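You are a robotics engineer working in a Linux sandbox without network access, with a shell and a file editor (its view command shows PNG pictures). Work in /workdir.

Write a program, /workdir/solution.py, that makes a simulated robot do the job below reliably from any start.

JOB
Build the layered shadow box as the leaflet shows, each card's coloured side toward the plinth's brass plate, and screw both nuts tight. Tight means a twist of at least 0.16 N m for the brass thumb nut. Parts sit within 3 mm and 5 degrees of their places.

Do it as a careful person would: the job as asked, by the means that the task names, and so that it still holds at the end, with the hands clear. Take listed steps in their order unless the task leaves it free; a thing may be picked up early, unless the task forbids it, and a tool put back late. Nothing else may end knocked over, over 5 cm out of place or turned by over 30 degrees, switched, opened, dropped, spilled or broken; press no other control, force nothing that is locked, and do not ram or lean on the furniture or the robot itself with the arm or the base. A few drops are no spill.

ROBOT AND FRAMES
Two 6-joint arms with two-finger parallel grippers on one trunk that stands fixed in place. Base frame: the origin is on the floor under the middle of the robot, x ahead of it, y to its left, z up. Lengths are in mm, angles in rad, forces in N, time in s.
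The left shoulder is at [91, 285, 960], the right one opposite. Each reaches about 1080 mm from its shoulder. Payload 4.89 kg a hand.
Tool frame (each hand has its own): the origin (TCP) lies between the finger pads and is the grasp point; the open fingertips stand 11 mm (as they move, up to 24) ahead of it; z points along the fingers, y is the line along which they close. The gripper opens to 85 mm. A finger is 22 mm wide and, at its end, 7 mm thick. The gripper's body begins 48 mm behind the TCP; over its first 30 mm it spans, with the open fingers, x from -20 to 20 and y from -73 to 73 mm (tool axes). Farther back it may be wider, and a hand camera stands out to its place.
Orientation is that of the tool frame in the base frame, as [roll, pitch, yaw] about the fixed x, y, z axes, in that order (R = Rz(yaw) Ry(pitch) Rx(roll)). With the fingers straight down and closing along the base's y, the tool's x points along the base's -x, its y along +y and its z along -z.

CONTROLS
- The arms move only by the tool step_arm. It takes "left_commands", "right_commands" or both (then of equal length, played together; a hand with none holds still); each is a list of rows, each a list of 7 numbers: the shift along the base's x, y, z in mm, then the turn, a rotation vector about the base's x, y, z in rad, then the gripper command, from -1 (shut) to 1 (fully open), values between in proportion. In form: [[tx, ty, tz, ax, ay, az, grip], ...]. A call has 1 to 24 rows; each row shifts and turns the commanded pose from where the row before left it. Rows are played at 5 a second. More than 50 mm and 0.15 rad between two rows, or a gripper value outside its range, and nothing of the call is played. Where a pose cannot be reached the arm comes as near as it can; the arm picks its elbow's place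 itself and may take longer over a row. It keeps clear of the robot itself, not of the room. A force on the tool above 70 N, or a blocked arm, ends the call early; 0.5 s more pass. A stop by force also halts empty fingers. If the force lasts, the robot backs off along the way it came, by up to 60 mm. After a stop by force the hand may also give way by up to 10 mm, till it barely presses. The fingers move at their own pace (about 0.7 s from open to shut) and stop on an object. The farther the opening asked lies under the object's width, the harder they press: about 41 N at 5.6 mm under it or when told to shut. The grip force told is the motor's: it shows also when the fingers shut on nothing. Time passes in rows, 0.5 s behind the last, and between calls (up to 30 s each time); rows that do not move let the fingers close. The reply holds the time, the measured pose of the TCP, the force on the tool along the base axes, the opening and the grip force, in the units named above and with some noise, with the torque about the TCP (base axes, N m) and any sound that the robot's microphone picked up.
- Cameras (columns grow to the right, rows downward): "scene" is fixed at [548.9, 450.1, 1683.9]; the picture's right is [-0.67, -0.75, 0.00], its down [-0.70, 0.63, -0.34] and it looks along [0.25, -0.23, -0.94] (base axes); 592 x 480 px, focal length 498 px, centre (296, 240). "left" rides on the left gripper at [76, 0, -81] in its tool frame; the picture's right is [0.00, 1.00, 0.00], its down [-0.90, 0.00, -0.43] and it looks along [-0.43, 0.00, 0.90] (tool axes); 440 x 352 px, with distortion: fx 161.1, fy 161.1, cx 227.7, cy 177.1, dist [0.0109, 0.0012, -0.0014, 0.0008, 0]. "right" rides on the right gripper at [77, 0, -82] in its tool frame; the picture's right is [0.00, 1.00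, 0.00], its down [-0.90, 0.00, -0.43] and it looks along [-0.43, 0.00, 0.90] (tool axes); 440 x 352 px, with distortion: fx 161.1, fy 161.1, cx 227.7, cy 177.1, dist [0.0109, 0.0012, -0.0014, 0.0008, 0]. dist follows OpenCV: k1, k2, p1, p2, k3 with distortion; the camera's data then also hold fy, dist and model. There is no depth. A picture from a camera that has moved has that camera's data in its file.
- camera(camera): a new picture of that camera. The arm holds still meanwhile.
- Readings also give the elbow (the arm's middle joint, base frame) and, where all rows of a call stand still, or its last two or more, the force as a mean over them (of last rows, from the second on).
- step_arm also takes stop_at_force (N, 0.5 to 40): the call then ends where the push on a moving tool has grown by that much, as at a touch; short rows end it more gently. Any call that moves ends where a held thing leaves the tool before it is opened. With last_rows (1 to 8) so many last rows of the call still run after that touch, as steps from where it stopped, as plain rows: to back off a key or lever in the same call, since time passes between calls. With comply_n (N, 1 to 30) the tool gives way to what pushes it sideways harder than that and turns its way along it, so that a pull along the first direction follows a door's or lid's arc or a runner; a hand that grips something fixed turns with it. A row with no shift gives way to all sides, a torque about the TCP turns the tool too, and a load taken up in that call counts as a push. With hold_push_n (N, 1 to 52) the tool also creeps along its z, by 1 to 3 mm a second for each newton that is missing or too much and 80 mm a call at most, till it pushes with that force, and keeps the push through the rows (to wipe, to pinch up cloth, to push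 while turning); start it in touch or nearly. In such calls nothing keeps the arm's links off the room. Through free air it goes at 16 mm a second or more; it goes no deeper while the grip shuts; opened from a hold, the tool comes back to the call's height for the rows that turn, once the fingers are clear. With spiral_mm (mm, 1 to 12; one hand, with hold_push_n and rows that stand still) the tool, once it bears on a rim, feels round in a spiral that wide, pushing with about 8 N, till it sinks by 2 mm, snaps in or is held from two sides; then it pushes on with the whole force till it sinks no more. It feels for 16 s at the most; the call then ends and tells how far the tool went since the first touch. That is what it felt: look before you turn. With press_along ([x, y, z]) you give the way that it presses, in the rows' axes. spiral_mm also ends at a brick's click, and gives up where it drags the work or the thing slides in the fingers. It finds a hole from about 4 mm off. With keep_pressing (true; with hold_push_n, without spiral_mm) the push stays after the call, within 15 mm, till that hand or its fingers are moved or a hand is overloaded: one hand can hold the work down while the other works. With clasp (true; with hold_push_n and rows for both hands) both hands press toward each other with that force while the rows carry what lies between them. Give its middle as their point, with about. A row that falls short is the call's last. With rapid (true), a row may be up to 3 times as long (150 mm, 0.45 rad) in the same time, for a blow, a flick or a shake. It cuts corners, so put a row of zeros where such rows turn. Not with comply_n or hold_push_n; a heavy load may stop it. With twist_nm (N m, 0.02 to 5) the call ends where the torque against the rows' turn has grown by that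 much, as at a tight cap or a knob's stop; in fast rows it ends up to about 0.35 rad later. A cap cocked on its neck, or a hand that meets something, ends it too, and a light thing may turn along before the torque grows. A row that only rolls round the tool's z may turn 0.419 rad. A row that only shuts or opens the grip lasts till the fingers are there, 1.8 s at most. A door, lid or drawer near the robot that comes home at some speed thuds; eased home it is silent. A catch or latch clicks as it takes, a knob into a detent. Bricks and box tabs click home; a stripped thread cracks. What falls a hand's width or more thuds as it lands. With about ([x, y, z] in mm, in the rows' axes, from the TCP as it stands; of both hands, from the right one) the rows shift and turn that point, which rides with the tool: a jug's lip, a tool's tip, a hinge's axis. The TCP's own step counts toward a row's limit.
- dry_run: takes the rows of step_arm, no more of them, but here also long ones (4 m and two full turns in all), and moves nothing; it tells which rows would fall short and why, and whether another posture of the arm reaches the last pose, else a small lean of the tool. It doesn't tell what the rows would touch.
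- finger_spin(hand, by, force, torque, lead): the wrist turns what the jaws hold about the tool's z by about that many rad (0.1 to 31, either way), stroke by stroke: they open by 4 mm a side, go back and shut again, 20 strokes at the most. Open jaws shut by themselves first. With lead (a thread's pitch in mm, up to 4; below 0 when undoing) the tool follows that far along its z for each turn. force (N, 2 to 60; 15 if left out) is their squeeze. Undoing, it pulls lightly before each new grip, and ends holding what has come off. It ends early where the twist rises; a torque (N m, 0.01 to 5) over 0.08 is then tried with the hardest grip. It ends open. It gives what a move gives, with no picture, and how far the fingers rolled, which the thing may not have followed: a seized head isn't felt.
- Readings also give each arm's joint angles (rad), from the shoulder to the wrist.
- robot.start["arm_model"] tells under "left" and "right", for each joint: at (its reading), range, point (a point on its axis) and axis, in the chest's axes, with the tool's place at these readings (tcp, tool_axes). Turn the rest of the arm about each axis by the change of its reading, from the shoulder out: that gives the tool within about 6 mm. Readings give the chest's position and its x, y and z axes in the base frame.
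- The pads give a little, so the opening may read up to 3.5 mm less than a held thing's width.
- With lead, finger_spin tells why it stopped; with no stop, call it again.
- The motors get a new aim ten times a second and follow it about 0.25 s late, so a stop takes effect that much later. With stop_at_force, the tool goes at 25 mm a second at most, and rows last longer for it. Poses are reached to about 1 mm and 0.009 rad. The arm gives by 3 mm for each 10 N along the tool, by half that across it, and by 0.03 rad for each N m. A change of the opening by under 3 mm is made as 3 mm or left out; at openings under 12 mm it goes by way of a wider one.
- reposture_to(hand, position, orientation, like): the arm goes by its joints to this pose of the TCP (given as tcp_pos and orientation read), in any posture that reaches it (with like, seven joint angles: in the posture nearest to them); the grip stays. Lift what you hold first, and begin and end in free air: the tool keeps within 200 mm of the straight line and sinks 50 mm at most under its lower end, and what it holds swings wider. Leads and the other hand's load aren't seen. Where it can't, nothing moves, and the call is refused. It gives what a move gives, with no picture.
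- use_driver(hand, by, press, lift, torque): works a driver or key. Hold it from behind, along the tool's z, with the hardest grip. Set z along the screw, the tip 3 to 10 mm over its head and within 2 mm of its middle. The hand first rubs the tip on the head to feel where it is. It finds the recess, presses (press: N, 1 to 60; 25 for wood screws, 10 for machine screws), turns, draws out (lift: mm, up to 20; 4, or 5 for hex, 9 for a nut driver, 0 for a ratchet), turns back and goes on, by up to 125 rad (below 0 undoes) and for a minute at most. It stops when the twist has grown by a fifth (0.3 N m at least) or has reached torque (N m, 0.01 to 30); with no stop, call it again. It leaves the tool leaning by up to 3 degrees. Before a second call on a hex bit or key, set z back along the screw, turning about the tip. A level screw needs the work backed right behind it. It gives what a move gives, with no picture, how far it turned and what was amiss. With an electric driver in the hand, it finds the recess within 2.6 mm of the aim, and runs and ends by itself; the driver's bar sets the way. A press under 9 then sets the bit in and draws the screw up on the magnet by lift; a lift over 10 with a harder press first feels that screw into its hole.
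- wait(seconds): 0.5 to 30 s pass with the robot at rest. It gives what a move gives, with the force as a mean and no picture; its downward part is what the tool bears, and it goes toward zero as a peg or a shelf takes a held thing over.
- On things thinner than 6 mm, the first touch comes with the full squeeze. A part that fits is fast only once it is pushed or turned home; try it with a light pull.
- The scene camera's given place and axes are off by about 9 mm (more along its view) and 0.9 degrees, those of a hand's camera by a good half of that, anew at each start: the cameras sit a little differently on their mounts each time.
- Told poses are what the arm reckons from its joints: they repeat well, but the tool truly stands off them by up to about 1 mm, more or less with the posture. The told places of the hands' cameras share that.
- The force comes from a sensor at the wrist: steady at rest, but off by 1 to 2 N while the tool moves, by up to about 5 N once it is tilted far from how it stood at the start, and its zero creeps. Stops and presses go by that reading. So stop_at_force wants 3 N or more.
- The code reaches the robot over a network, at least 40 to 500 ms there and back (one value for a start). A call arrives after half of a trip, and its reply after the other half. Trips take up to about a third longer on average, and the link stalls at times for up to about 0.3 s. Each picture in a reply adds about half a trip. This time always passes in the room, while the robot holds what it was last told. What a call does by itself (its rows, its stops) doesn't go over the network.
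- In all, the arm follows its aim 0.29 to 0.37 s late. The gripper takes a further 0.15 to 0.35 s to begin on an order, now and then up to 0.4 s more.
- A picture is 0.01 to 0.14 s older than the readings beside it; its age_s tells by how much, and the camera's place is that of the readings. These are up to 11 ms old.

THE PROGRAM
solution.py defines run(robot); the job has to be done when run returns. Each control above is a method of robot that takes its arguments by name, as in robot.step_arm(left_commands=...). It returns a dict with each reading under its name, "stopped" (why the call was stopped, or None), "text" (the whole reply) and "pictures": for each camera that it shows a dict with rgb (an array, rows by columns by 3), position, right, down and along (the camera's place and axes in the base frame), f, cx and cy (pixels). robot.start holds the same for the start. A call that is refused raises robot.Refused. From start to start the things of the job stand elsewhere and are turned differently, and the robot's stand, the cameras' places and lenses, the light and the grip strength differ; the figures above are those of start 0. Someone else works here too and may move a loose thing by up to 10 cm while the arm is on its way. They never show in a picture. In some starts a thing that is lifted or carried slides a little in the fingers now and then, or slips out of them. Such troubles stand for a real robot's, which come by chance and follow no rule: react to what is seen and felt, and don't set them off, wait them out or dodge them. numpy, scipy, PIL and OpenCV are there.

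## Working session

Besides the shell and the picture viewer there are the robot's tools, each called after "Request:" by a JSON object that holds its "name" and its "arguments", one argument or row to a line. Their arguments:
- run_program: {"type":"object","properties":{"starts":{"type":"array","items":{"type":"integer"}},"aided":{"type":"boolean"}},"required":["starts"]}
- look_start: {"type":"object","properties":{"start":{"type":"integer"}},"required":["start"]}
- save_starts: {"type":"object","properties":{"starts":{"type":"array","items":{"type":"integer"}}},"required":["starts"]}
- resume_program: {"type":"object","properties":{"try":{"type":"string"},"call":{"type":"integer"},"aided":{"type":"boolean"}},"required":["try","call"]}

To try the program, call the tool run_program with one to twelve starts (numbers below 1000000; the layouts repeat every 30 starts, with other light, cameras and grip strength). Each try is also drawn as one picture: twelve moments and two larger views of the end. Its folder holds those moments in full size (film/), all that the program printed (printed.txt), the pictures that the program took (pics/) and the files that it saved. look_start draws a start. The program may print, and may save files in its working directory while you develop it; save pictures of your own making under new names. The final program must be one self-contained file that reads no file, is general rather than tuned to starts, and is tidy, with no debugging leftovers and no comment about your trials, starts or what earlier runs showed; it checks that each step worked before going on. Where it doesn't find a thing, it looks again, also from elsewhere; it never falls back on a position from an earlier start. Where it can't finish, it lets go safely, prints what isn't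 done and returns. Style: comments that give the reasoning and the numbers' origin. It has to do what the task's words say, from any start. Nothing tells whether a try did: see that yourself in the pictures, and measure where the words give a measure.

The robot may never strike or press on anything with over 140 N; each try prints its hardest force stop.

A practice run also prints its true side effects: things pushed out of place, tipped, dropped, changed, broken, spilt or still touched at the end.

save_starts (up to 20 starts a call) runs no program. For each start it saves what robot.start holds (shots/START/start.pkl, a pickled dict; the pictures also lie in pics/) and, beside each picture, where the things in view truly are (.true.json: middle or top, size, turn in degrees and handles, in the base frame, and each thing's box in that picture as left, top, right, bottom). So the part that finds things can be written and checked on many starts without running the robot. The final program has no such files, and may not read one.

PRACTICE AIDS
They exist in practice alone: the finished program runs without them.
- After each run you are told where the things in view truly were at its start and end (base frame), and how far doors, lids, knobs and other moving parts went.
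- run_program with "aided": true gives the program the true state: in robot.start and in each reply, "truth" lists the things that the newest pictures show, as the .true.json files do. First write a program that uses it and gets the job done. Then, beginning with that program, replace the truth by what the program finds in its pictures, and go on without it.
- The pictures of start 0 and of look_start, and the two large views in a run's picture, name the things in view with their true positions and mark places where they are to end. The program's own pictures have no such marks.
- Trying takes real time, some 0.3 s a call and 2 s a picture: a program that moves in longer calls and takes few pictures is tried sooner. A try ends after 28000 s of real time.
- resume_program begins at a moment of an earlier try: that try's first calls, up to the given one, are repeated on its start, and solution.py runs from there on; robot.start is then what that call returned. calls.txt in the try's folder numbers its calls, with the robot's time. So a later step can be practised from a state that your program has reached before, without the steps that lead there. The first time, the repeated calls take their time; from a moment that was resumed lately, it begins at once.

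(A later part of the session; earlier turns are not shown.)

```bash
cd /workdir && sed -n 330,640p src/c_job.py; cat dev/spy.py dev/lab.py dev/lg.sh dev/build.sh dev/smoke.py
```

```text
    def recover(self, part, slipped):
        arm, world = self.arm, self.world
        if arm.load:
            self.back_off(15.0)
            return
        if not slipped:
            arm.grip(max(arm.opening, OPEN[part.kind]))
        guesses = [part.pose]
        if slipped:
            # It has fallen straight down, or back into the holder that it had hardly left.
            below = shift((world.one("board").place[2] - part.place[2]) * Z) @ part.pose
            home = self.taken_from[part]
            guesses = [home if norm(below[:3, 3] - home[:3, 3]) < 15 else below]
            part.pose = guesses[0]
        self.back_off()
        self.sight.find_again(*([self.plinth] if part in world.built else [part, *guesses]))

    # -- the walls

    def fit_wall(self, wall):
        seat = self.seats[wall]
        if self.arm.load is None:
            self.take(self.planned(wall, [seat])[0])
        self.hover(seat)
        for _ in range(4):
            # A wall that stops lower than this has slid in the fingers or met its dowels.
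            if self.lower(seat, 1.0, 8) or self.above_seat(seat) < 20:
                break
            self.feel_for_rod(4)
        else:
            raise Trouble("the wall does not slide down its rod")
        # Left alone, a wall that stands on the rims of its dowel holes drops home.
        self.let_go(seat, OPEN["wall"])

    def planned(self, part, seats):
        merit, grasp, seat = self.choose_top_grasp(part, seats)
        if merit < 0:
            raise GiveUp(f"the {part.name} cannot be reached")
        return grasp, seat

    # -- the plinth

    def within_reach(self, pose, reserve):
        """Whether all that is left can be fitted to a plinth in this pose, with this reserve."""
        parts = [part for part in self.seats if part not in self.world.built and part.kind != "nut"
                 and self.rate_taking(top_grasps(part)).max() > 0]
        with self.world.supposing({self.plinth: shift(reserve * X) @ pose}):
            return all(self.choose_top_grasp(part, [self.seats[part]])[0] > 0 for part in parts)

    def better_plinth_pose(self):
        """Where the plinth should stand, or None if it stands well enough.

        It has to face roughly toward or away from the robot, for the right hand to see the
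        cards go in, and the grooves at its back must be within reach.
        """
        board = self.world.one("board").pose
        now = inv(board) @ self.plinth.pose
        askew = (yaw_of(now) + 90 + 180) % 360 - 180
        if min(abs(askew), 180 - abs(askew)) < 25 and self.within_reach(self.plinth.pose, 3):
            return None
        for x in np.arange(min(now[0, 3], 80), -40, -5):
            pose = board @ shift(x, 0, 0) @ turn(Z, -90 if abs(askew) < 120 else 90)
            if self.within_reach(pose, 14):     # a dragged plinth lags and springs back by up to 10 mm
                return pose
        raise GiveUp("there is no place for the plinth within reach")

    def plinth_way(self, goal):
        """Plinth poses to the goal: slide to where there is most room, turn, slide on."""
        start, world = self.plinth.pose, self.world
        fixed = Boxes.join([thing.boxes for thing in world.things if thing not in world.built
                            and thing.kind in ("holder", "pin", "card", "wall", "leaflet")])
        ways = []
        for x, y in itertools.product(range(-36, 25, 6), (-6, 0, 6)):
            arrive, leave = start.copy(), shift(x, y, 0) @ goal
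            arrive[:3, 3] = leave[:3, 3]
            stops = [start, arrive, leave, goal] if norm(between(start, goal)[1]) > 10 else [start, goal]
            way = np.concatenate([sweep(a, b, 25.0)[1:] for a, b in zip(stops, stops[1:])])
            boxes = SOLIDS["plinth"].at(way)
            # Nudging the loose roof does no harm, as it is looked for again before it is taken.
            room = boxes.gap(fixed, 6.0).min() + 0.3 * boxes.gap(world.one("roof").boxes, 4.0).min()
            ways.append((room - 0.01 * np.hypot(x, y), way))
        return max(ways, key=first)[1]

    def drag_plinth(self, wall):
        """Slide the plinth to a better place; the wall on its rod and pegs is the handle."""
        arm = self.arm
        for _ in range(4):
            goal = self.better_plinth_pose()
            if goal is None:
                return
            way = self.plinth_way(goal) @ self.world.built[wall]
            grasps = top_grasps(wall, deeper=15)
            reach = np.min([arm.spare(pose @ grasps.tool) for pose in way], axis=0)
            merit = both(self.rate_taking(grasps), np.minimum(reach, 25))
            if merit.max() < 0:
                break
            self.grip(grasps[np.argmax(merit)])
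            poses = [arm.pose, *(way @ inv(arm.hold))]
            rows = [row for a, b in zip(poses, poses[1:]) for row in arm.rows(*between(a, b), 6.0, 3.0)]
            arm.play(rows + arm.rows() * 2, stop_at_force=30)
            dragged = arm.pose @ arm.hold @ inv(self.world.built[wall])
            self.world.put(self.plinth, shift(*dragged[:2, 3], goal[2, 3]) @ turn(Z, yaw_of(dragged)))
            arm.release(OPEN["wall"])
            self.back_off(60.0)
            self.sight.find_again(self.plinth)
        if self.better_plinth_pose() is not None:
            raise GiveUp("the plinth cannot be brought within reach")

    # -- the cards

    def fit_card(self, card):
        seat, arm = self.seats[card], self.arm
        if arm.load is None:
            self.take(self.planned(card, [seat])[0])
        self.hover(seat)
        # The fingers do not fit between two cards, so they stop 3 mm over the walls' tops
        # and the card slides the last bit down its grooves.
        tips = carry(arm.pose, [(x, 0, fingertip(0)) for x in (-11, 11)])
        room = tips[:, 2].min() - (self.plinth.pose @ ROOF_SEAT)[2, 3] - 3
        if not self.lower(seat, self.above_seat(seat) - room, 6):
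            arm.follow([shift((HOVER["card"] - self.above_seat(seat)) * Z) @ arm.pose], step=10.0)
            raise Trouble(f"the {card.name} does not go into its grooves")
        self.let_go(seat, 14.0)

    # -- the roof

    def fit_roof(self, roof):
        if self.arm.load is None:
            grasp, self.seats[roof] = self.planned(roof, [ROOF_SEAT, ROOF_SEAT @ turn(Z, 180)])
            self.take(grasp)
        seat = self.seats[roof]
        self.hover(seat)
        for _ in range(3):
            # Slowly, and not quite down: landing flat on both walls gives a hard knock.
            if self.lower(seat, 3.0, 5, speed=6.0) or self.above_seat(seat) < 13:
                break
            self.feel_for_rod(3)
        else:
            raise Trouble("the roof does not slide down the rods")
        self.let_go(seat, OPEN["roof"])

    # -- the nuts

    def spin_grasp(self, nut):
        """The best grasp along the nut's axis, as turning it needs, or None."""
        grasps = nut_grasps(nut, np.arange(0.0, 360, 10))
        merit = self.rate_taking(grasps) - Posture(1, grasps.pose).roll / 90
        return grasps[np.argmax(merit)] if tilt_of(nut.pose) < 8 and merit.max() > 35 else None

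    def free_spot(self, nut):
        """An open place on the board from which the nut is easy to take."""
        board = self.world.one("board")
        grid = np.array([(x, y) for x in range(-140, 1, 20) for y in range(-220, 221, 20)])
        spots = np.array([board.pose @ shift(x, y, 0) for x, y in grid])
        fixed = self.world.obstacles(self.arm, nut, board, self.world.one("table"))
        room = Boxes.of((-12, 12, -12, 12, 0, 120)).at(spots).gap(fixed, 70.0)
        reach = self.arm.spare(shift(30 * Z) @ spots @ DOWN)
        merit = room + 2 * np.minimum(room, 35) + np.minimum(reach, 40) - 0.1 * norm(grid - (-110, 0), axis=1)
        return spots[np.argmax(merit)]

    def plan_staging(self, nut):
        """The best (merit, grasp, rest) for moving a nut to the open, upright if possible.

        If the fingers can only get at its underside, it is first laid on its side with its
        top toward the robot, so that the next grasp can stand it up.
        """
        spot = self.free_spot(nut)
        plan = self.choose_nut_grasp(nut, spot @ turn(Z, np.arange(0, 360, 60)))
        if plan[0] < 0 and tilt_of(nut.pose) > 60:
            rolled = turn(Y, -90) @ turn(Z, np.arange(0, 360, 20)) @ shift(-NUT_HEAD * Z)
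            plan = self.choose_nut_grasp(nut, spot @ shift(12 * Z) @ rolled)
        return plan

    def stage_nut(self, nut):
        """Move a nut that lies askew or in a tight place to the open."""
        merit, grasp, rest = self.plan_staging(nut)
        if merit < 0:
            raise GiveUp("a nut lies where the fingers cannot get at it")
        self.take(grasp)
        self.arm.travel(shift(25 * Z) @ rest @ inv(grasp.hold))
        self.arm.feel(-24 * Z, 4, speed=15.0)
        self.arm.release(OPEN["nut"] + 4)
        nut.pose = rest
        self.back_off()
        self.sight.find_again(nut)

    def rescue_nuts(self):
        """Fetch the nuts that can be taken now but that the finished box would shut in."""
        finished = {part: self.plinth.pose @ seat for part, seat in self.seats.items() if part.kind != "nut"}
        for nut in self.world.all("nut"):
            with self.world.supposing(finished):
                later = self.plan_staging(nut)[0]
            if later < 80 and self.plan_staging(nut)[0] > max(later + 4, 70):
                self.attempt(self.stage_nut, nut)

    def spin(self, direction, **options):
        """Turn the nut on its rod of pitch 1 until the robot tells why it stopped; returns
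        that and the turns made. One call makes about three turns."""
        turns = 0.0
        for _ in range(4):
            reply = self.world.robot.finger_spin(hand="left", by=31 * direction, lead=direction, **options)
            turns += abs(reply["fingers rolled"]) / (2 * np.pi)
            stopped = self.arm.take(reply)
            if stopped:
                break
        return str(stopped), turns

    def fit_nut(self, nut):
        arm, world = self.arm, self.world
        if arm.load is None:
            for _ in range(4):
                grasp = self.spin_grasp(nut)
                if grasp:
                    break
                self.stage_nut(nut)
            else:
                raise Trouble("the nut does not come to stand upright")
            self.take(grasp)
        # The nut is round, so the tool may come to the rod with any roll.
        seat = inv(self.plinth.pose) @ shift((self.plinth.pose @ self.seats[nut])[:3, 3])
        seat = seat @ inv(frame(np.zeros(3), Z, (inv(arm.hold) @ inv(DOWN))[:3, 0]))
        self.hover(seat)
        # The nut slips 6 mm onto the rod before it bites, and is down after six turns.
        for _ in range(3):
            self.lower(seat, 3.5, 3, speed=6.0)
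            if self.above_seat(seat) < 8.5:
                break
            self.feel_for_rod(3)
        else:
            raise Trouble("the nut does not go onto its rod")
        arm.load = None
        stopped, turns = self.spin(1, force=15, torque=TWIST)
        tight = "torque asked for" in stopped
        if tight and turns < 4:
            self.spin(-1, force=30)
            arm.grip(0.0)
            arm.load = nut
            raise Trouble("the nut jammed on its thread")
        arm.asked = OPEN["nut"]
        world.built[nut], nut.pose = seat, self.plinth.pose @ seat
        self.back_off()
        if not (self.sight.height_over_seat(nut) < 4 and tight):
            del world.built[nut]
            raise Trouble("the nut is not tight on the roof")

    # -- all of it

    def build(self):
        world = self.world
        self.helper.travel(PARK)
        self.sight.survey()
        shoulder = Posture(1, DOWN[None]).shoulder
        ends = sorted((1, -1), key=lambda e: norm((self.plinth.pose @ wall_seat(e))[:3, 3] - shoulder))
        walls = sorted(world.all("wall"), key=lambda wall: wall.place[0])
        cards = sorted(world.all("card"), key=lambda card: LAYERS.index(card.name))
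        roof, nuts = world.one("roof"), world.all("nut")
        self.seats = {**{wall: wall_seat(end) for wall, end in zip(walls, ends)},
                      **{card: card_seat(layer) for layer, card in enumerate(cards)},
                      roof: ROOF_SEAT,
                      **{nut: nut_seat(end) for nut, end in zip(nuts, ends)}}
        self.rescue_nuts()
        self.attempt(self.fit_wall, walls[0])
        self.attempt(self.drag_plinth, walls[0])
        self.attempt(self.fit_wall, walls[1])
        self.sight.watch()
        for card in cards:
            self.attempt(self.fit_card, card)
        self.helper.travel(PARK)
        self.rescue_nuts()
        self.attempt(self.fit_roof, roof)
        for nut in nuts:
            self.attempt(self.fit_nut, nut)

    def withdraw(self):
        """Set down what the hand still holds, and take both hands clear of the work."""
        arm = self.arm
        with contextlib.suppress(Trouble):
            if arm.load:
                arm.travel(shift(LIFT[arm.load.kind] * Z) @ self.taken_from[arm.load] @ inv(arm.hold))
        with contextlib.suppress(Trouble):
            if arm.load:
                arm.feel(-150 * Z, 4)
                arm.release(OPEN[arm.load.kind])
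                self.back_off()
        for hand, pose in ((self.helper, PARK), (arm, REST)):
            with contextlib.suppress(Trouble):
                hand.travel(pose)


def run(robot):
    job = Job(robot)
    try:
        job.build()
    except (GiveUp, Trouble, robot.Refused) as reason:
        left = [part.name for part in job.seats if part not in job.world.built] or ["all parts"]
        print(f"Stopped, because {reason}. Not fitted: {', '.join(left)}.")
    else:
        print("The shadow box is built and both nuts are tight.")
    job.withdraw()


# ---- development only: logging and picture saving
import pickle, time
_print = print
def log(*a):
    with open('log.txt', 'a') as f: _print(*a, file=f)
def print(*a):
    log('PRINT', *a); _print(*a)
np.set_printoptions(precision=1, suppress=True, linewidth=200)
_NAMES = {'yellow':'yellow card','pink':'pink card','purple':'purple card','blue':'blue card','green':'green card','black':'black card','pane':'clear pane'}
def _tname(t):
    for k in ('plinth','wall','roof','nut'):
        if k in t['name']: return k
    for k in _NAMES:
        if k in t['name']: return _NAMES[k]
_truth = []
def _vs(th):
    h = {'plinth':141,'wall':101,'card':100,'roof':38,'nut':15}.get(th.kind, 0); mid = carry(th.pose, (0, 0, h / 2))
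    s = f"{th.name} {mid} yaw {yaw_of(th.pose):.1f} tilt {tilt_of(th.pose):.1f}"
    c = [t for t in _truth if _tname(t) == th.name]
    if c:
        t = min(c, key=lambda t: norm(t['centre'] - mid)); s += f" | err {mid - t['centre']} yaw {t['yaw']} tilt {t['tilt']}"
    return s
_look = Sight.look
_count = [0]
def look(self, hand='left'):
    import inspect
    _S[0] = self
    w = self.world; rb = w.robot; tag = [f.function for f in inspect.stack()[1:7] if f.function not in ('look_from', 'look_at', 'wrapped', '<listcomp>', '<lambda>')][0]
    class R:
        def camera(s, camera):
            s.r = rb.camera(camera=camera); return s.r
    w.robot = R()
    try: v = _look(self, hand); r = w.robot.r
    finally: w.robot = rb
    d = dict(r); d['state'] = {k: x for k, x in w.readings.items() if k not in ('pictures', 'text', 'truth')}
    d['things'] = [(t.name, t.kind, t.pose.copy()) for t in w.things]; d['load'] = w.things.index(w.left.load) if w.left.load else None; d['hold'] = w.left.hold
    d['built'] = {w.things.index(t): s for t, s in w.built.items()}; d['cameras'] = {k: (c.pose, c.white) for k, c in self.cameras.items()}
    pickle.dump(d, open(f'{_count[0]:03d}_{tag}_{hand}.pkl', 'wb')); v.number = _count[0]; _count[0] += 1
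    _truth[:] = r.get('truth', [])
    return v
Sight.look = look
def _wrap(cls, name, before=False):
    f = getattr(cls, name, None)
    if f is None: return
    def wrapped(self, *a, **k):
        w = self.world; t0 = time.time(); out = 'raised'
        th = next((x for x in a if isinstance(x, Thing)), None) or next((x.part for x in a if isinstance(x, Grasps)), None) or w.left.load
        try:
            out = f(self, *a, **k); return out
        finally:
            o = round(out, 1) if isinstance(out, float) else (out[0][-22:], round(out[1], 1)) if isinstance(out, tuple) else out if isinstance(out, (bool, np.bool_, str)) else ''
            log(f"t={w.readings['t']:.0f} #{_count[0]-1} {name} {o} {_vs(th) if th else ''} sup {getattr(self,'last',0):.2f} {np.round(np.hstack(self.__dict__.pop('dbg')),2).tolist() if 'dbg' in self.__dict__ else ''} ({time.time()-t0:.0f}s)")
    setattr(cls, name, wrapped)
_support = Sight.support
_bs = Brass.support
def bs(self, pose):
    _S[0].last = _bs(self, pose); return _S[0].last
Brass.support = bs
_S = [None]
def support(self, things, views):
    self.last = _support(self, things, views); return self.last
Sight.support = support
for _n in ('match', 'has_rival', 'calibrate', 'confirm', 'check_load', 'height_over_seat', 'find_again', 'watch'): _wrap(Sight, _n)
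for _n in ('feel_for_rod', 'stage_nut', 'press_home', 'spin'): _wrap(Job, _n)
_take = Arm.take
_seen = {}
def take(self, reply):
    if reply.get('stopped') and 'torque asked' not in reply['stopped']: log(f"   t={reply['t']} stopped: {reply['stopped'][:90]} tcp {np.array(reply[self.hand + '_tcp_pos'])}")
    return _take(self, reply)
Arm.take = take

def _guard(f):
    def run(robot):
        try: f(robot)
        except Exception as e:
            import traceback; log(traceback.format_exc()); _print('CRASH', repr(e)[:100])
    return run
run = _guard(run)
"""offline lab: loads the sources and saved pictures with truth"""
import sys,glob,pickle,time,os,numpy as np,cv2
sys.path.insert(0,'/workdir/dev')
from mont import mont
np.set_printoptions(precision=2,suppress=True,linewidth=200)
for _f in ('a_base','b_vision','b_sight','c_job'): exec(compile(open(f'/workdir/src/{_f}.py').read(),_f,'exec'))
if not hasattr(Thing,'outline'): Thing.outline=property(lambda s:OUTLINES[s.name])
NAMES={'yellow':'yellow card','pink':'pink card','purple':'purple card','blue':'blue card','green':'green card','black':'black card','pane':'clear pane'}
HH={'plinth':141,'wall':101,'card':100,'roof':38,'nut':15}
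def t_kind(t):
    n=t['name']
    for k in ('plinth','wall','roof','nut'):
        if k in n: return k,k
    for k in NAMES:
        if k in n: return 'card',NAMES[k]
    return None,None
def t_pose(t):
    k,_=t_kind(t); h=HH[k]; R=turn(Z,t['yaw']); c=np.array(t['centre'],float)
    if k=='nut' and t['tilt']>3: R=turn(X,-t['tilt']) if t['tilt']>80 and c[1]>515 else turn(Y,-t['tilt'])
    P=shift(c)@R@shift(0,0,-h/2)
    for z in (749,740,769,870,878):
        if t['tilt']<=3 and abs(P[2,3]-z)<1.1: P[2,3]=z
    return P
def tool_pose(st,h):
    P=shift(st[h+'_tcp_pos']); P[:3,:3]=Rotation.from_euler('xyz',st[h+'_orientation']).as_matrix(); return P
def blinds_of(st):
    return Boxes.join([gripper_boxes(st[h+'_opening']).at(tool_pose(st,h)) for h in('left','right')])
def load_view(f,cams):
    d=pickle.load(open(f,'rb')); c,p=list(d['pictures'].items())[0]
    v=View(p,cams.setdefault(c,Camera()),blinds_of(d['state'])); v.d=d; v.name=f.split('/')[-1][:-4]; return v
RUNS=sorted(glob.glob("/workdir/runs/01[01]_start*"))
def true_things(views):
    T={}
    for v in views:
        for t in v.d['truth']:
            k,n=t_kind(t)
            if k and not any(x.name==n and norm(x.place-t_pose(t)[:3,3])<8 for x in T.values()): T[len(T)]=Thing(n,k,t_pose(t))
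    T=list(T.values()); y=[t for t in T if 'yellow' in t.name][0]; B=shift(y.place[0],y.place[1]-182,749)
    T+=[Thing('board','board',B)]+[Thing('holder','holder',B@shift(x,yy,0)@turn(Z,-90)) for x,yy in((-70,182),(0,182),(70,182),(140,182),(5,-182),(72,-182),(140,-182))]
    return T+[Thing('table','table',B@shift(0,0,-9)),Thing('leaflet','leaflet',B@shift(188.5,0,-9)@turn(Y,-60))]
def draw(v,things,s=3,others=(),reach=2):
    im=cv2.resize((v.light**(1/2.2)*255).astype(np.uint8)[...,::-1],None,fx=s,fy=s,interpolation=cv2.INTER_CUBIC).copy()
    for t in things:
        e=v.edges(OUTLINES[t.name],t.pose[None],Boxes.join([o.boxes for o in (*things,*others) if o is not t])); seen=e.seen
        if not len(seen): continue
        o,c=v.offsets(e,reach)
        for p,oo,cc in zip(v.project(seen),o,c):
            cv2.circle(im,tuple(np.round(((p+.5)*s-.5)*4).astype(int).tolist()),4,(0,255,0) if abs(oo)<.6 and cc>.1 else (0,0,255),-1,cv2.LINE_AA,2)
    return im
def twist_of(P): return np.r_[P[:3,3],Rotation.from_matrix(P[:3,:3]).as_rotvec(degrees=True)]
class Replay:
    """stands in for the robot: hands out the saved pictures in order"""
    def __init__(s,files): s.files=list(files); s.start=None
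    def camera(s,camera):
        d=pickle.load(open(s.files.pop(0),'rb')); s.world.readings=d['state']; s.d=d; return d
def replay_sight(files):
    rb=Replay(files); w=World(rb); rb.world=w; S=Sight(w); w.left.travel=lambda *a:None; return S
def err(x,T,up=None):
    c=[t for t in T if t.name==x.name]
    if not c: return None
    up=up or (0,0,{'card':100,'nut':10}.get(x.kind,0)); t=min(c,key=lambda t:norm(t.place-x.place))
    sp=between(t.pose,x.pose)[1]
    if x.kind=='nut': sp=np.degrees(np.cross(t.pose[:3,2],x.pose[:3,2]))+(t.pose[:3,2]@x.pose[:3,2]<0)*180
    elif x.kind in('roof','holder') or 'pane' in x.name: sp=min((between(t.pose,x.pose@h)[1] for h in HALF_TURNS[::3]),key=norm)
    return np.r_[carry(x.pose,up)-carry(t.pose,up),sp]
def load_case(f):
    """a view of a spied run with the cameras and things as they were"""
    d=pickle.load(open(f,'rb')); c,p=list(d['pictures'].items())[0]; cam=Camera(); cam.pose,cam.white=d['cameras'][c]
    v=View(p,cam,blinds_of(d['state'])); v.d=d; v.name=f.split('/')[-1][:-4]; return v
def sight_of(v):
    S=replay_sight([]); w=S.world; d=v.d; w.readings=d['state']; w.things=[Thing(*t) for t in d['things']]; w.built={w.things[i]:s for i,s in d['built'].items()}
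    for k,(p,wh) in d['cameras'].items(): S.cameras[k].pose,S.cameras[k].white=p,wh
    return S
def truth_things(v): return [Thing(t_kind(t)[1],t_kind(t)[0],t_pose(t)) for t in v.d['truth'] if t_kind(t)[0]]
def crop(v,point,half=24,s=5):
    p=v.project(carry(inv(v.pose),point)); M=np.array([[s,0,s*(half-p[0])],[0,s,s*(half-p[1])]],float)
    return (cv2.warpAffine(v.light,M,(2*half*s,2*half*s),flags=cv2.INTER_CUBIC).clip(0,1)**(1/2.2)*255).astype(np.uint8)[...,::-1].copy()
#!/bin/bash
# dev/lg.sh RUN 'sed range' [width]
grep -v "has_rival False" runs/$1/log.txt | sed -E 's/ +/ /g; s/stopped: stopped in row/stop/; s/\(left hand\): the force on the tool changed by as much as was asked; the c/force/; s/ \([0-9]+s\)$//; s/height_over_seat/seat/' | cut -c1-${3:-150} | sed -n "$2"
#!/bin/bash
# dev/build.sh [extra files]: writes solution.py
cd /workdir; cat src/a_base.py src/b_vision.py src/b_sight.py src/c_job.py "$@" > solution.py; python -m py_compile solution.py && wc -l solution.py
"""runs solution.py against the kinematic mock, handing out saved pictures in order (only shows crashes)"""
import sys,os,glob,pickle,tempfile
sys.path.insert(0,'/workdir/dev'); from mock import Mock
files=sorted(glob.glob(sys.argv[1]+'/*.pkl')); files=[os.path.abspath(f) for f in files]; os.chdir(tempfile.mkdtemp())
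m=Mock(0,{})
def camera(camera):
    d=pickle.load(open(files.pop(0) if len(files)>1 else files[0],'rb')); d['pictures']={camera:list(d['pictures'].values())[0]}; return d
m.camera=camera
g={}; exec(open('/workdir/solution.py').read(),g); g['run'](m); os.system('cut -c1-220 log.txt | tail -%s'%(sys.argv[2] if len(sys.argv)>2 else 12))
```

```bash
cd /workdir && ls /tmp/*.py /tmp/*.pkl 2>/dev/null; cat /tmp/v.py; cat dev/par.sh; dev/lg.sh 015_start91 '1,40p' 170; ls runs/015_start91 | head -40
```

```text
/tmp/cal.pkl
/tmp/cal0.pkl
/tmp/col.pkl
/tmp/dbg.py
/tmp/n1.py
/tmp/n2.py
/tmp/n3.py
/tmp/n4.py
/tmp/p1.py
/tmp/r1.py
/tmp/r2.py
/tmp/r8.py
/tmp/selfcal0.pkl
/tmp/selfcal1.pkl
/tmp/t1.py
/tmp/t2.py
/tmp/t3.py
/tmp/t4.py
/tmp/t5.py
/tmp/t6.py
/tmp/t7.py
/tmp/t8.py
/tmp/t8_0.pkl
/tmp/t8_1.pkl
/tmp/t9.py
/tmp/v.py
/tmp/v1.py
/tmp/v2.py
/tmp/v3.py
/tmp/v4.py
/tmp/w1.py
exec(open('/workdir/dev/lab.py').read())
ims=[]
for a in sys.argv[1:]:
    run,n=a.split(':'); f=glob.glob(f'/workdir/runs/{run}/{int(n):03d}_*.pkl')[0]; v=load_case(f); S=sight_of(v); w=S.world
    ims.append(draw(v,[t for t in w.things if t.kind in('plinth','wall','roof','card')],1.5,[t for t in w.things if t.kind not in('plinth','wall','roof','card')]))
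while len(ims)%2: ims.append(0*ims[0])
cv2.imwrite('/tmp/v.png',np.vstack([np.hstack(ims[i:i+2]) for i in range(0,len(ims),2)]))
#!/bin/bash
# runs a script twice (halves 0 and 1) in parallel
export OMP_NUM_THREADS=1 OPENBLAS_NUM_THREADS=1
s=$1; shift
python $s 0 "$@" > /tmp/o0 2>&1 & python $s 1 "$@" > /tmp/o1 2>&1; wait; cat /tmp/o0 /tmp/o1
t=24 #5 calibrate sup 0.83
t=24 #5 match True plinth [854. 255.5 819.5] yaw 89.6 tilt 0.0 | err [-1. 0.5 -0.5] yaw -90.0 tilt 0 sup 0.66
t=24 #5 match True roof [692.5 256.3 768. ] yaw 89.9 tilt 0.0 | err [-1.5 1.3 0. ] yaw -90.0 tilt 0 sup 0.64
t=24 #5 match True roof [692.5 256.3 768. ] yaw -90.1 tilt 0.0 | err [-1.5 1.3 0. ] yaw -90.0 tilt 0 sup 0.64
t=24 #5 match True plinth [854. 255.5 819.5] yaw -90.3 tilt 0.0 | err [-1. 0.5 -0.5] yaw -90.0 tilt 0 sup 0.66
t=24 #5 match True wall [657.2 74.3 799.5] yaw -0.3 tilt 0.0 | err [-1.8 1.3 0.5] yaw 0.0 tilt 0 sup 0.62
t=24 #5 match True wall [718.9 75.9 799.5] yaw -1.7 tilt 0.0 | err [-0.1 2.9 0.5] yaw 180.0 tilt 0 sup 0.55
t=24 #5 match True nut [824.4 380.9 756.5] yaw 0.2 tilt 0.0 | err [-0.6 -0.1 0.5] yaw 149.0 tilt 0 sup 0.87 [365.13, 0.87, 363.44, 0.87, 1.0]
t=62 #7 match True nut [824.9 380.7 756.5] yaw 0.0 tilt 0.0 | err [-0.1 -0.3 0.5] yaw 149.0 tilt 0 sup 0.90 [593.58, 0.91, 589.71, 0.9, 0.63]
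t=62 #7 match True nut [826.2 520. 754. ] yaw -95.5 tilt 114.9 | err [-1.8 -5. 2. ] yaw 175.0 tilt 90 sup 0.82 [132.57, 0.79, 160.01, 0.82, 114.87]
t=79 #9 match True nut [827.8 523.8 752.3] yaw -70.2 tilt 92.6 | err [-0.2 -1.2 0.3] yaw 175.0 tilt 90 sup 0.88 [349.2, 0.85, 431.35, 0.88, 92.62]
t=99 #10 confirm True wall [658.6 73.8 799.5] yaw -0.1 tilt 0.0 | err [-0.4 0.8 0.5] yaw 0.0 tilt 0 sup 0.86
t=113 #11 check_load wall [854.3 323.1 955.7] yaw -89.9 tilt 0.4 | err [0.3 0.1 0.7] yaw -90.0 tilt 0 sup 0.47
t=128 #12 seat -0.3 wall [855.1 322.6 819.5] yaw -90.2 tilt 0.0 | err [0.1 0.6 0.5] yaw -90.0 tilt 0 sup 0.33
t=133 #13 confirm True wall [723.9 73. 799.5] yaw -2.0 tilt 0.0 | err [4.9 0. 0.5] yaw 180.0 tilt 0 sup 0.36
t=148 #14 check_load wall [854.8 188.2 956.3] yaw 89.6 tilt 0.3 | err [-0.2 0.2 -0.7] yaw -90.0 tilt 0 sup 0.39
 t=152.5 stop 6 force tcp [853.9 187.5 986.3]
t=170 #14 feel_for_rod wall [854.3 187.8 940.3] yaw 89.5 tilt 0.4 | err [ -0.7 -0.2 -16.7] yaw -90.0 tilt 0 sup 0.00
 t=171.0 stop 3 force tcp [853.9 187.1 986.2]
t=188 #14 feel_for_rod wall [854.1 187. 940.2] yaw 89.9 tilt 0.4 | err [ -0.9 -1. -16.8] yaw -90.0 tilt 0 sup 0.00
 t=189.4 stop 3 force tcp [853.3 186.7 985.9]
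 t=201.4 stop 3 (left hand): it sank and bears again, or is held from two sides; the comm tcp [854.6 192.1 969.9]
t=201 #14 feel_for_rod wall [853.9 192.3 924. ] yaw 89.9 tilt 0.9 | err [ -1.1 4.3 -33. ] yaw -90.0 tilt 0 sup 0.00
 t=202.6 stop 3 force tcp [854.3 192.1 969.9]
 t=210.8 stop 3 (left hand): it sank and bears again, or is held from two sides; the comm tcp [855.8 194. 914. ]
t=211 #14 feel_for_rod wall [854. 194.2 868.2] yaw 89.9 tilt 2.3 | err [ -1. 6.2 -88.8] yaw -90.0 tilt 0 sup 0.00
PRINT Trying again, because the wall does not slide down its rod.
t=214 #15 check_load wall [855. 188.3 957.1] yaw 89.9 tilt 0.4 | err [ 1. 0.3 -0.9] yaw -90.0 tilt 1 sup 0.40
t=215 #16 check_load wall [857.4 184.8 955.6] yaw 88.4 tilt 0.1 | err [ 1.4 -0.2 -1.4] yaw -91.0 tilt 1 sup 0.37
t=216 #17 check_load wall [856.4 182.9 956.9] yaw 85.7 tilt 0.3 | err [ 1.4 -0.1 -1.1] yaw -94.0 tilt 1 sup 0.37
 t=223.1 stop 6 force tcp [854.5 183.1 985.8]
t=240 #17 feel_for_rod wall [855.7 182.8 939.4] yaw 84.9 tilt 0.3 | err [ 0.7 -0.2 -18.6] yaw -94.0 tilt 1 sup 0.00
 t=241.5 stop 3 force tcp [854.7 182. 985.5]
 t=253.9 stop 3 (left hand): it sank and bears again, or is held from two sides; the comm tcp [857.2 186.7 969.7]
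t=254 #17 feel_for_rod wall [857.7 187.5 923.6] yaw 84.9 tilt 0.9 | err [ 2.7 4.5 -34.4] yaw -94.0 tilt 1 sup 0.00
 t=255.1 stop 3 force tcp [857.1 186.6 969.7]
 t=263.4 stop 3 (left hand): it sank and bears again, or is held from two sides; the comm tcp [858.2 187.2 914.4]
t=263 #17 feel_for_rod wall [857.7 188.1 868.3] yaw 84.9 tilt 2.1 | err [ 2.7 5.1 -89.7] yaw -94.0 tilt 1 sup 0.00
 t=264.5 stop 3 force tcp [858.2 187.2 914.3]
 t=274.3 stop 3 (left hand): it sank and bears again, or is held from two sides; the comm tcp [854.2 188.8 908.6]
000_calibrate_left.pkl
001_calibrate_left.pkl
002_calibrate_left.pkl
003_calibrate_left.pkl
004_calibrate_left.pkl
005_calibrate_left.pkl
006_look_closely_left.pkl
007_look_closely_left.pkl
008_look_closely_left.pkl
009_look_closely_left.pkl
010_confirm_left.pkl
011_views_of_left.pkl
012_views_of_left.pkl
013_confirm_left.pkl
014_views_of_left.pkl
015_views_of_left.pkl
016_views_of_left.pkl
017_views_of_left.pkl
018_views_of_left.pkl
019_look_closely_left.pkl
020_look_closely_left.pkl
021_look_closely_left.pkl
022_look_closely_left.pkl
023_views_of_left.pkl
024_views_of_left.pkl
025_views_of_left.pkl
026_views_of_left.pkl
027_views_of_left.pkl
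028_look_closely_left.pkl
029_look_closely_left.pkl
030_look_closely_left.pkl
031_look_closely_left.pkl
032_views_of_left.pkl
033_views_of_left.pkl
034_look_closely_left.pkl
035_look_closely_left.pkl
036_hunt_left.pkl
037_hunt_left.pkl
038_hunt_left.pkl
039_hunt_left.pkl
```

```bash
cd /workdir && dev/lg.sh 015_start108 '1,200p' 170
```

```text
t=26 #5 calibrate sup 0.64
t=26 #5 match True plinth [869.4 242.5 819.5] yaw 4.0 tilt 0.0 | err [-0.6 0.5 -0.5] yaw -176.0 tilt 0 sup 0.71
t=26 #5 match True roof [692.9 255.4 768. ] yaw 90.1 tilt 0.0 | err [-1.1 0.4 0. ] yaw -90.0 tilt 0 sup 0.67
t=26 #5 match True roof [692.9 255.4 768. ] yaw -89.9 tilt 0.0 | err [-1.1 0.4 0. ] yaw -90.0 tilt 0 sup 0.67
t=26 #5 match True plinth [869.4 242.5 819.5] yaw 4.0 tilt 0.0 | err [-0.6 0.5 -0.5] yaw -176.0 tilt 0 sup 0.71
t=26 #5 match True wall [718.2 73. 799.5] yaw -179.9 tilt 0.0 | err [-0.8 0. 0.5] yaw 180.0 tilt 0 sup 0.55
t=26 #5 match True wall [658.2 73.3 799.5] yaw 0.1 tilt 0.0 | err [-0.8 0.3 0.5] yaw 0.0 tilt 0 sup 0.66
t=59 #6 match True nut [677.4 479.9 756.5] yaw -2.6 tilt 0.0 | err [-0.6 -0.1 0.5] yaw -142.0 tilt 0 sup 0.87 [521.96, 0.87, 492.59, 0.87, 13.65]
t=70 #8 match True nut [677.2 480. 756.5] yaw -1.3 tilt 0.0 | err [-0.8 0. 0.5] yaw -142.0 tilt 0 sup 0.91 [647.19, 0.91, 642.24, 0.91, 2.92]
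t=70 #8 match True nut [626.4 519.5 754. ] yaw -91.2 tilt 115.0 | err [ 0.4 -4.5 2. ] yaw 1.0 tilt 90 sup 0.86 [322.93, 0.85, 340.63, 0.86, 115.0]
t=77 #10 match True nut [624. 523.4 752. ] yaw -74.4 tilt 90.2 | err [-2. -0.6 0. ] yaw 1.0 tilt 90 sup 0.87 [389.03, 0.79, 521.02, 0.87, 90.21]
t=89 #11 confirm True wall [659.6 73.1 799.5] yaw 0.0 tilt 0.0 | err [0.6 0.1 0.5] yaw 0.0 tilt 0 sup 0.90
t=100 #12 check_load wall [802.8 238.1 956.7] yaw 3.9 tilt 0.3 | err [0.8 0.1 0.7] yaw 4.0 tilt 1 sup 0.41
 t=107.3 stop 6 force tcp [801.5 238.2 986.2]
 t=113.0 stop 3 (left hand): it sank and bears again, or is held from two sides; the comm tcp [803.1 236.4 970.3]
t=113 #12 feel_for_rod wall [803.6 236.7 925.5] yaw 4.0 tilt 0.5 | err [ 1.6 -1.3 -30.5] yaw 4.0 tilt 1 sup 0.00
 t=114.2 stop 3 force tcp [803. 236.4 970.3]
t=124 #12 feel_for_rod wall [803.9 237.4 845.5] yaw 4.0 tilt 1.6 | err [ 1.9 -0.6 -110.5] yaw 4.0 tilt 1 sup 0.00
t=130 #13 seat 0.4 wall [802.8 237.3 819.5] yaw 4.2 tilt 0.0 | err [-0.2 0.3 0.5] yaw 4.0 tilt 0 sup 0.37
t=139 #14 confirm True wall [802.7 238. 819.5] yaw 4.2 tilt 0.0 | err [-0.3 1. 0.5] yaw 4.0 tilt 0 sup 0.56
t=167 #16 find_again plinth [863.4 254.5 819.5] yaw -91.7 tilt 0.0 | err [-0.6 0.5 -0.5] yaw -92.0 tilt 0 sup 0.63
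t=173 #17 confirm True wall [719.3 73.1 799.5] yaw 180.0 tilt 0.0 | err [0.3 0.1 0.5] yaw 180.0 tilt 0 sup 0.49
t=189 #18 check_load wall [864.8 321.5 956.2] yaw -91.8 tilt 0.1 | err [-0.2 0.5 0.2] yaw -92.0 tilt 0 sup 0.42
 t=194.2 stop 9 force tcp [865.8 322. 970.1]
t=205 #18 feel_for_rod wall [865.7 322.2 845. ] yaw -91.4 tilt 2.1 | err [ 0.7 1.2 -111. ] yaw -92.0 tilt 0 sup 0.00
t=210 #19 seat 0.2 wall [865.8 321.2 819.5] yaw -91.7 tilt 0.0 | err [-0.2 0.2 0.5] yaw -92.0 tilt 0 sup 0.34
t=216 #20 watch sup 0.69
t=222 #21 confirm True yellow card [789.5 437.1 799. ] yaw -89.9 tilt 0.3 | err [-0.5 0.1 -0. ] yaw -90.0 tilt 0 sup 0.46
t=236 #23 check_load yellow card [905.5 253.3 936.9] yaw -91.8 tilt 0.3 | err [-0.5 1.3 -0.1] yaw -92.0 tilt 1 sup 0.45
t=251 #25 seat 0.4 yellow card [905.1 254.1 819. ] yaw -91.5 tilt 0.0 | err [0.1 1.1 0. ] yaw -92.0 tilt 0 sup 0.21
t=254 #26 confirm True pink card [794.8 73.2 799. ] yaw -89.9 tilt 0.1 | err [-0.2 0.2 -0. ] yaw -90.0 tilt 0 sup 0.60
t=269 #28 check_load pink card [890.8 255.5 935.9] yaw -91.2 tilt 0.3 | err [-0.2 0.5 -0.1] yaw -91.0 tilt 0 sup 0.46
t=283 #30 seat -0.0 pink card [891.3 254.6 819. ] yaw -91.7 tilt 0.0 | err [0.3 0.6 0. ] yaw -92.0 tilt 0 sup 0.29
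t=286 #31 confirm True purple card [929.4 437.4 799. ] yaw -89.9 tilt 0.1 | err [-0.6 0.4 -0. ] yaw -90.0 tilt 0 sup 0.78
t=300 #33 check_load purple card [876.4 253.9 935.8] yaw -91.2 tilt 0.4 | err [ 0.4 0.9 -0.2] yaw -91.0 tilt 0 sup 0.43
t=311 #35 seat -0.3 purple card [877.6 254.7 819. ] yaw -91.5 tilt 0.0 | err [-0.4 -0.3 0. ] yaw -92.0 tilt 0 sup 0.46
t=321 #36 confirm True blue card [930.3 73.4 799. ] yaw -89.9 tilt 0.2 | err [ 0.3 0.4 -0. ] yaw -90.0 tilt 0 sup 0.62
t=336 #38 check_load blue card [863.2 256. 936.2] yaw -91.4 tilt 0.5 | err [ 0.2 -0. 0.2] yaw -92.0 tilt 0 sup 0.43
t=350 #40 seat 0.4 blue card [863.9 255. 819. ] yaw -91.6 tilt 0.0 | err [-0.1 1. 0. ] yaw -92.0 tilt 0 sup 0.38
t=358 #41 confirm True green card [859.3 437.3 799. ] yaw -89.9 tilt 0.1 | err [-0.7 0.3 -0. ] yaw -90.0 tilt 0 sup 0.41
t=373 #43 check_load green card [849.1 255.3 936.3] yaw -91.7 tilt 0.4 | err [0.1 0.3 0.3] yaw -92.0 tilt 0 sup 0.46
t=386 #45 seat 0.3 green card [849.3 255.3 819. ] yaw -91.6 tilt 0.0 | err [ 0.3 -0.7 0. ] yaw -92.0 tilt 0 sup 0.29
t=391 #46 confirm True black card [719.4 436.7 799. ] yaw -90.0 tilt 0.3 | err [-0.6 -0.3 -0. ] yaw -90.0 tilt 0 sup 0.59
t=404 #48 check_load black card [834.8 256.4 936.1] yaw -91.3 tilt 0.8 | err [-0.2 0.4 0.1] yaw -91.0 tilt 1 sup 0.42
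t=418 #50 seat -0.1 black card [835.5 255.8 819. ] yaw -91.5 tilt 0.0 | err [-0.5 0.8 0. ] yaw -92.0 tilt 0 sup 0.38
t=422 #51 confirm True clear pane [861.7 73.5 799. ] yaw -89.8 tilt 0.4 | err [-0.3 0.5 -0. ] yaw -90.0 tilt 0 sup 0.75
t=436 #53 check_load clear pane [822.2 256.3 935. ] yaw -91.7 tilt 0.3 | err [0.2 0.3 0. ] yaw -92.0 tilt 0 sup 0.48
t=450 #55 seat 0.8 clear pane [821.5 256.6 819. ] yaw -91.7 tilt 0.0 | err [-0.5 1.6 0. ] yaw -92.0 tilt 0 sup 0.36
t=470 #56 confirm True roof [694.2 255. 768. ] yaw 90.1 tilt 0.0 | err [0.2 0. 0. ] yaw -90.0 tilt 0 sup 0.85
t=490 #57 check_load roof [862.8 253.4 925.1] yaw -91.5 tilt 0.4 | err [-0.2 1.4 1.1] yaw 88.0 tilt 0 sup 0.31
t=504 #58 seat 1.0 roof [863.2 256.4 889. ] yaw -91.6 tilt 0.0 | err [-0.8 1.4 0. ] yaw 88.0 tilt 0 sup 0.19
t=509 #59 confirm True nut [677.5 480.3 756.5] yaw 3.9 tilt 0.0 | err [-0.5 0.3 0.5] yaw -142.0 tilt 0 sup 0.93
t=532 #61 find_again nut [669. 253.7 756.5] yaw -0.8 tilt 0.0 | err [-0. -0.3 0.5] yaw -24.0 tilt 0 sup 0.72 [425.94, 0.73, 420.98, 0.72, 2.94]
t=532 #61 stage_nut nut [669. 253.7 756.5] yaw -0.8 tilt 0.0 | err [-0. -0.3 0.5] yaw -24.0 tilt 0 sup 0.00
t=536 #62 confirm True nut [668.7 253.7 756.5] yaw -0.8 tilt 0.0 | err [-0.3 -0.3 0.5] yaw -24.0 tilt 0 sup 0.92
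t=549 #63 check_load nut [861.2 184.7 906.1] yaw -0.2 tilt 2.4 | err [0.2 0.7 0.1] yaw -23.0 tilt 1 sup 0.88
t=551 #64 check_load nut [862.3 185.8 906.6] yaw 0.4 tilt 0.4 | err [ 0.3 -0.2 -0.4] yaw -23.0 tilt 3 sup 0.88
 t=559.3 stop 12 (left hand): the force on the tool changed by as much as was asked; the tcp [860.8 187.1 916.7]
 t=567.2 stop 3 (left hand): it sank and bears again, or is held from two sides; the comm tcp [860.6 184.1 911.3]
t=567 #64 feel_for_rod nut [861.5 182.8 890.6] yaw -0.2 tilt 0.5 | err [ -0.5 -3.2 -16.4] yaw -23.0 tilt 3 sup 0.00
t=730 #64 spin ('o the torque asked for', 6.1) sup 0.00
t=738 #66 seat -1.1 nut [860.7 182.9 885.5] yaw 1.9 tilt 0.0 | err [-0.3 0.9 0.5] yaw -46.0 tilt 0 sup 0.86
t=747 #67 confirm True nut [624.8 523.4 752. ] yaw -74.4 tilt 90.2 | err [-1.2 -0.6 0. ] yaw 1.0 tilt 90 sup 0.89
t=771 #69 find_again nut [670.4 254. 761. ] yaw -179.8 tilt 89.9 | err [-0.6 -0. 0. ] yaw 90.0 tilt 90 sup 0.87 [227.07, 0.69, 443.0, 0.87, 89.91]
t=771 #69 stage_nut nut [670.4 254. 761. ] yaw -179.8 tilt 89.9 | err [-0.6 -0. 0. ] yaw 90.0 tilt 90 sup 0.00
t=777 #70 confirm True nut [670.4 254. 761. ] yaw -179.8 tilt 89.9 | err [-0.6 -0. 0. ] yaw 90.0 tilt 90 sup 0.00
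t=800 #72 find_again nut [667.9 253.8 756.5] yaw -0.7 tilt 0.0 | err [-0.1 0.8 0.5] yaw -70.0 tilt 0 sup 0.64 [240.93, 0.64, 242.09, 0.64, 3.41]
t=800 #72 stage_nut nut [667.9 253.8 756.5] yaw -0.7 tilt 0.0 | err [-0.1 0.8 0.5] yaw -70.0 tilt 0 sup 0.00
t=806 #73 confirm True nut [668.4 253.3 756.5] yaw -0.2 tilt 0.0 | err [0.4 0.3 0.5] yaw -70.0 tilt 0 sup 0.95
t=816 #74 has_rival True plinth [860.5 252.6 819.5] yaw -89.8 tilt 0.0 | err [-0.5 0.6 -0.5] yaw -90.0 tilt 0 sup 0.52
t=825 #76 find_again plinth [860. 252.7 819.5] yaw -90.0 tilt 0.0 | err [-1. 0.7 -0.5] yaw -90.0 tilt 0 sup 0.44
t=825 #76 check_load nut [757.6 189.5 809.4] yaw -102.4 tilt 56.5 | err [0.6 0.5 0.4] yaw 166.0 tilt 57 sup 0.44
t=832 #77 has_rival True plinth [860.5 252.3 819.5] yaw -89.8 tilt 0.0 | err [-0.5 0.3 -0.5] yaw -90.0 tilt 0 sup 0.53
t=841 #79 find_again plinth [860.4 252.5 819.5] yaw -90.0 tilt 0.0 | err [-0.6 0.5 -0.5] yaw -90.0 tilt 0 sup 0.44
t=841 #79 check_load nut [757.6 188.1 809.9] yaw -102.4 tilt 56.7 | err [-0.4 1.1 -0.1] yaw 166.0 tilt 57 sup 0.44
t=848 #80 has_rival True plinth [860.4 252.6 819.5] yaw -89.8 tilt 0.0 | err [-0.6 0.6 -0.5] yaw -90.0 tilt 0 sup 0.52
t=857 #82 find_again plinth [860.4 252.4 819.5] yaw -90.0 tilt 0.0 | err [-0.6 0.4 -0.5] yaw -90.0 tilt 0 sup 0.43
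t=857 #82 check_load nut [758.1 189.2 809.3] yaw -102.4 tilt 56.7 | err [0.1 1.2 0.3] yaw 165.0 tilt 57 sup 0.43
t=863 #83 check_load nut [860.4 320.6 906.2] yaw -0.2 tilt 2.1 | err [ 0.4 0.6 -0.8] yaw -72.0 tilt 1 sup 0.90
PRINT Trying again, because the nut does not come to rest over its place.
t=866 #84 check_load nut [860.5 321.8 906.3] yaw 0.2 tilt 1.0 | err [ 0.5 -0.2 -0.7] yaw -72.0 tilt 3 sup 0.89
 t=874.5 stop 12 (left hand): the force on the tool changed by as much as was asked; the tcp [859.6 323.9 918.2]
 t=878.1 stop 3 (left hand): it sank and bears again, or is held from two sides; the comm tcp [860.8 323.4 911.8]
t=878 #84 feel_for_rod nut [861. 322.3 890.7] yaw -0.3 tilt 0.5 | err [ 1. 0.3 -16.3] yaw -72.0 tilt 3 sup 0.00
 t=879.5 stop 3 force tcp [860.8 323.4 911.8]
t=1040 #84 spin ('o the torque asked for', 6.0) sup 0.00
t=1046 #86 has_rival True plinth [860.5 254.3 819.5] yaw -88.9 tilt 0.0 | err [-0.5 1.3 -0.5] yaw -89.0 tilt 0 sup 0.47
t=1053 #88 find_again plinth [861.1 253.9 819.5] yaw -88.8 tilt 0.0 | err [ 0.1 0.9 -0.5] yaw -89.0 tilt 0 sup 0.51
t=1060 #90 seat -0.7 nut [859.6 323.9 885.5] yaw 1.0 tilt 0.0 | err [-0.4 0.9 0.5] yaw -94.0 tilt 0 sup 0.89
PRINT The shadow box is built and both nuts are tight.
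```

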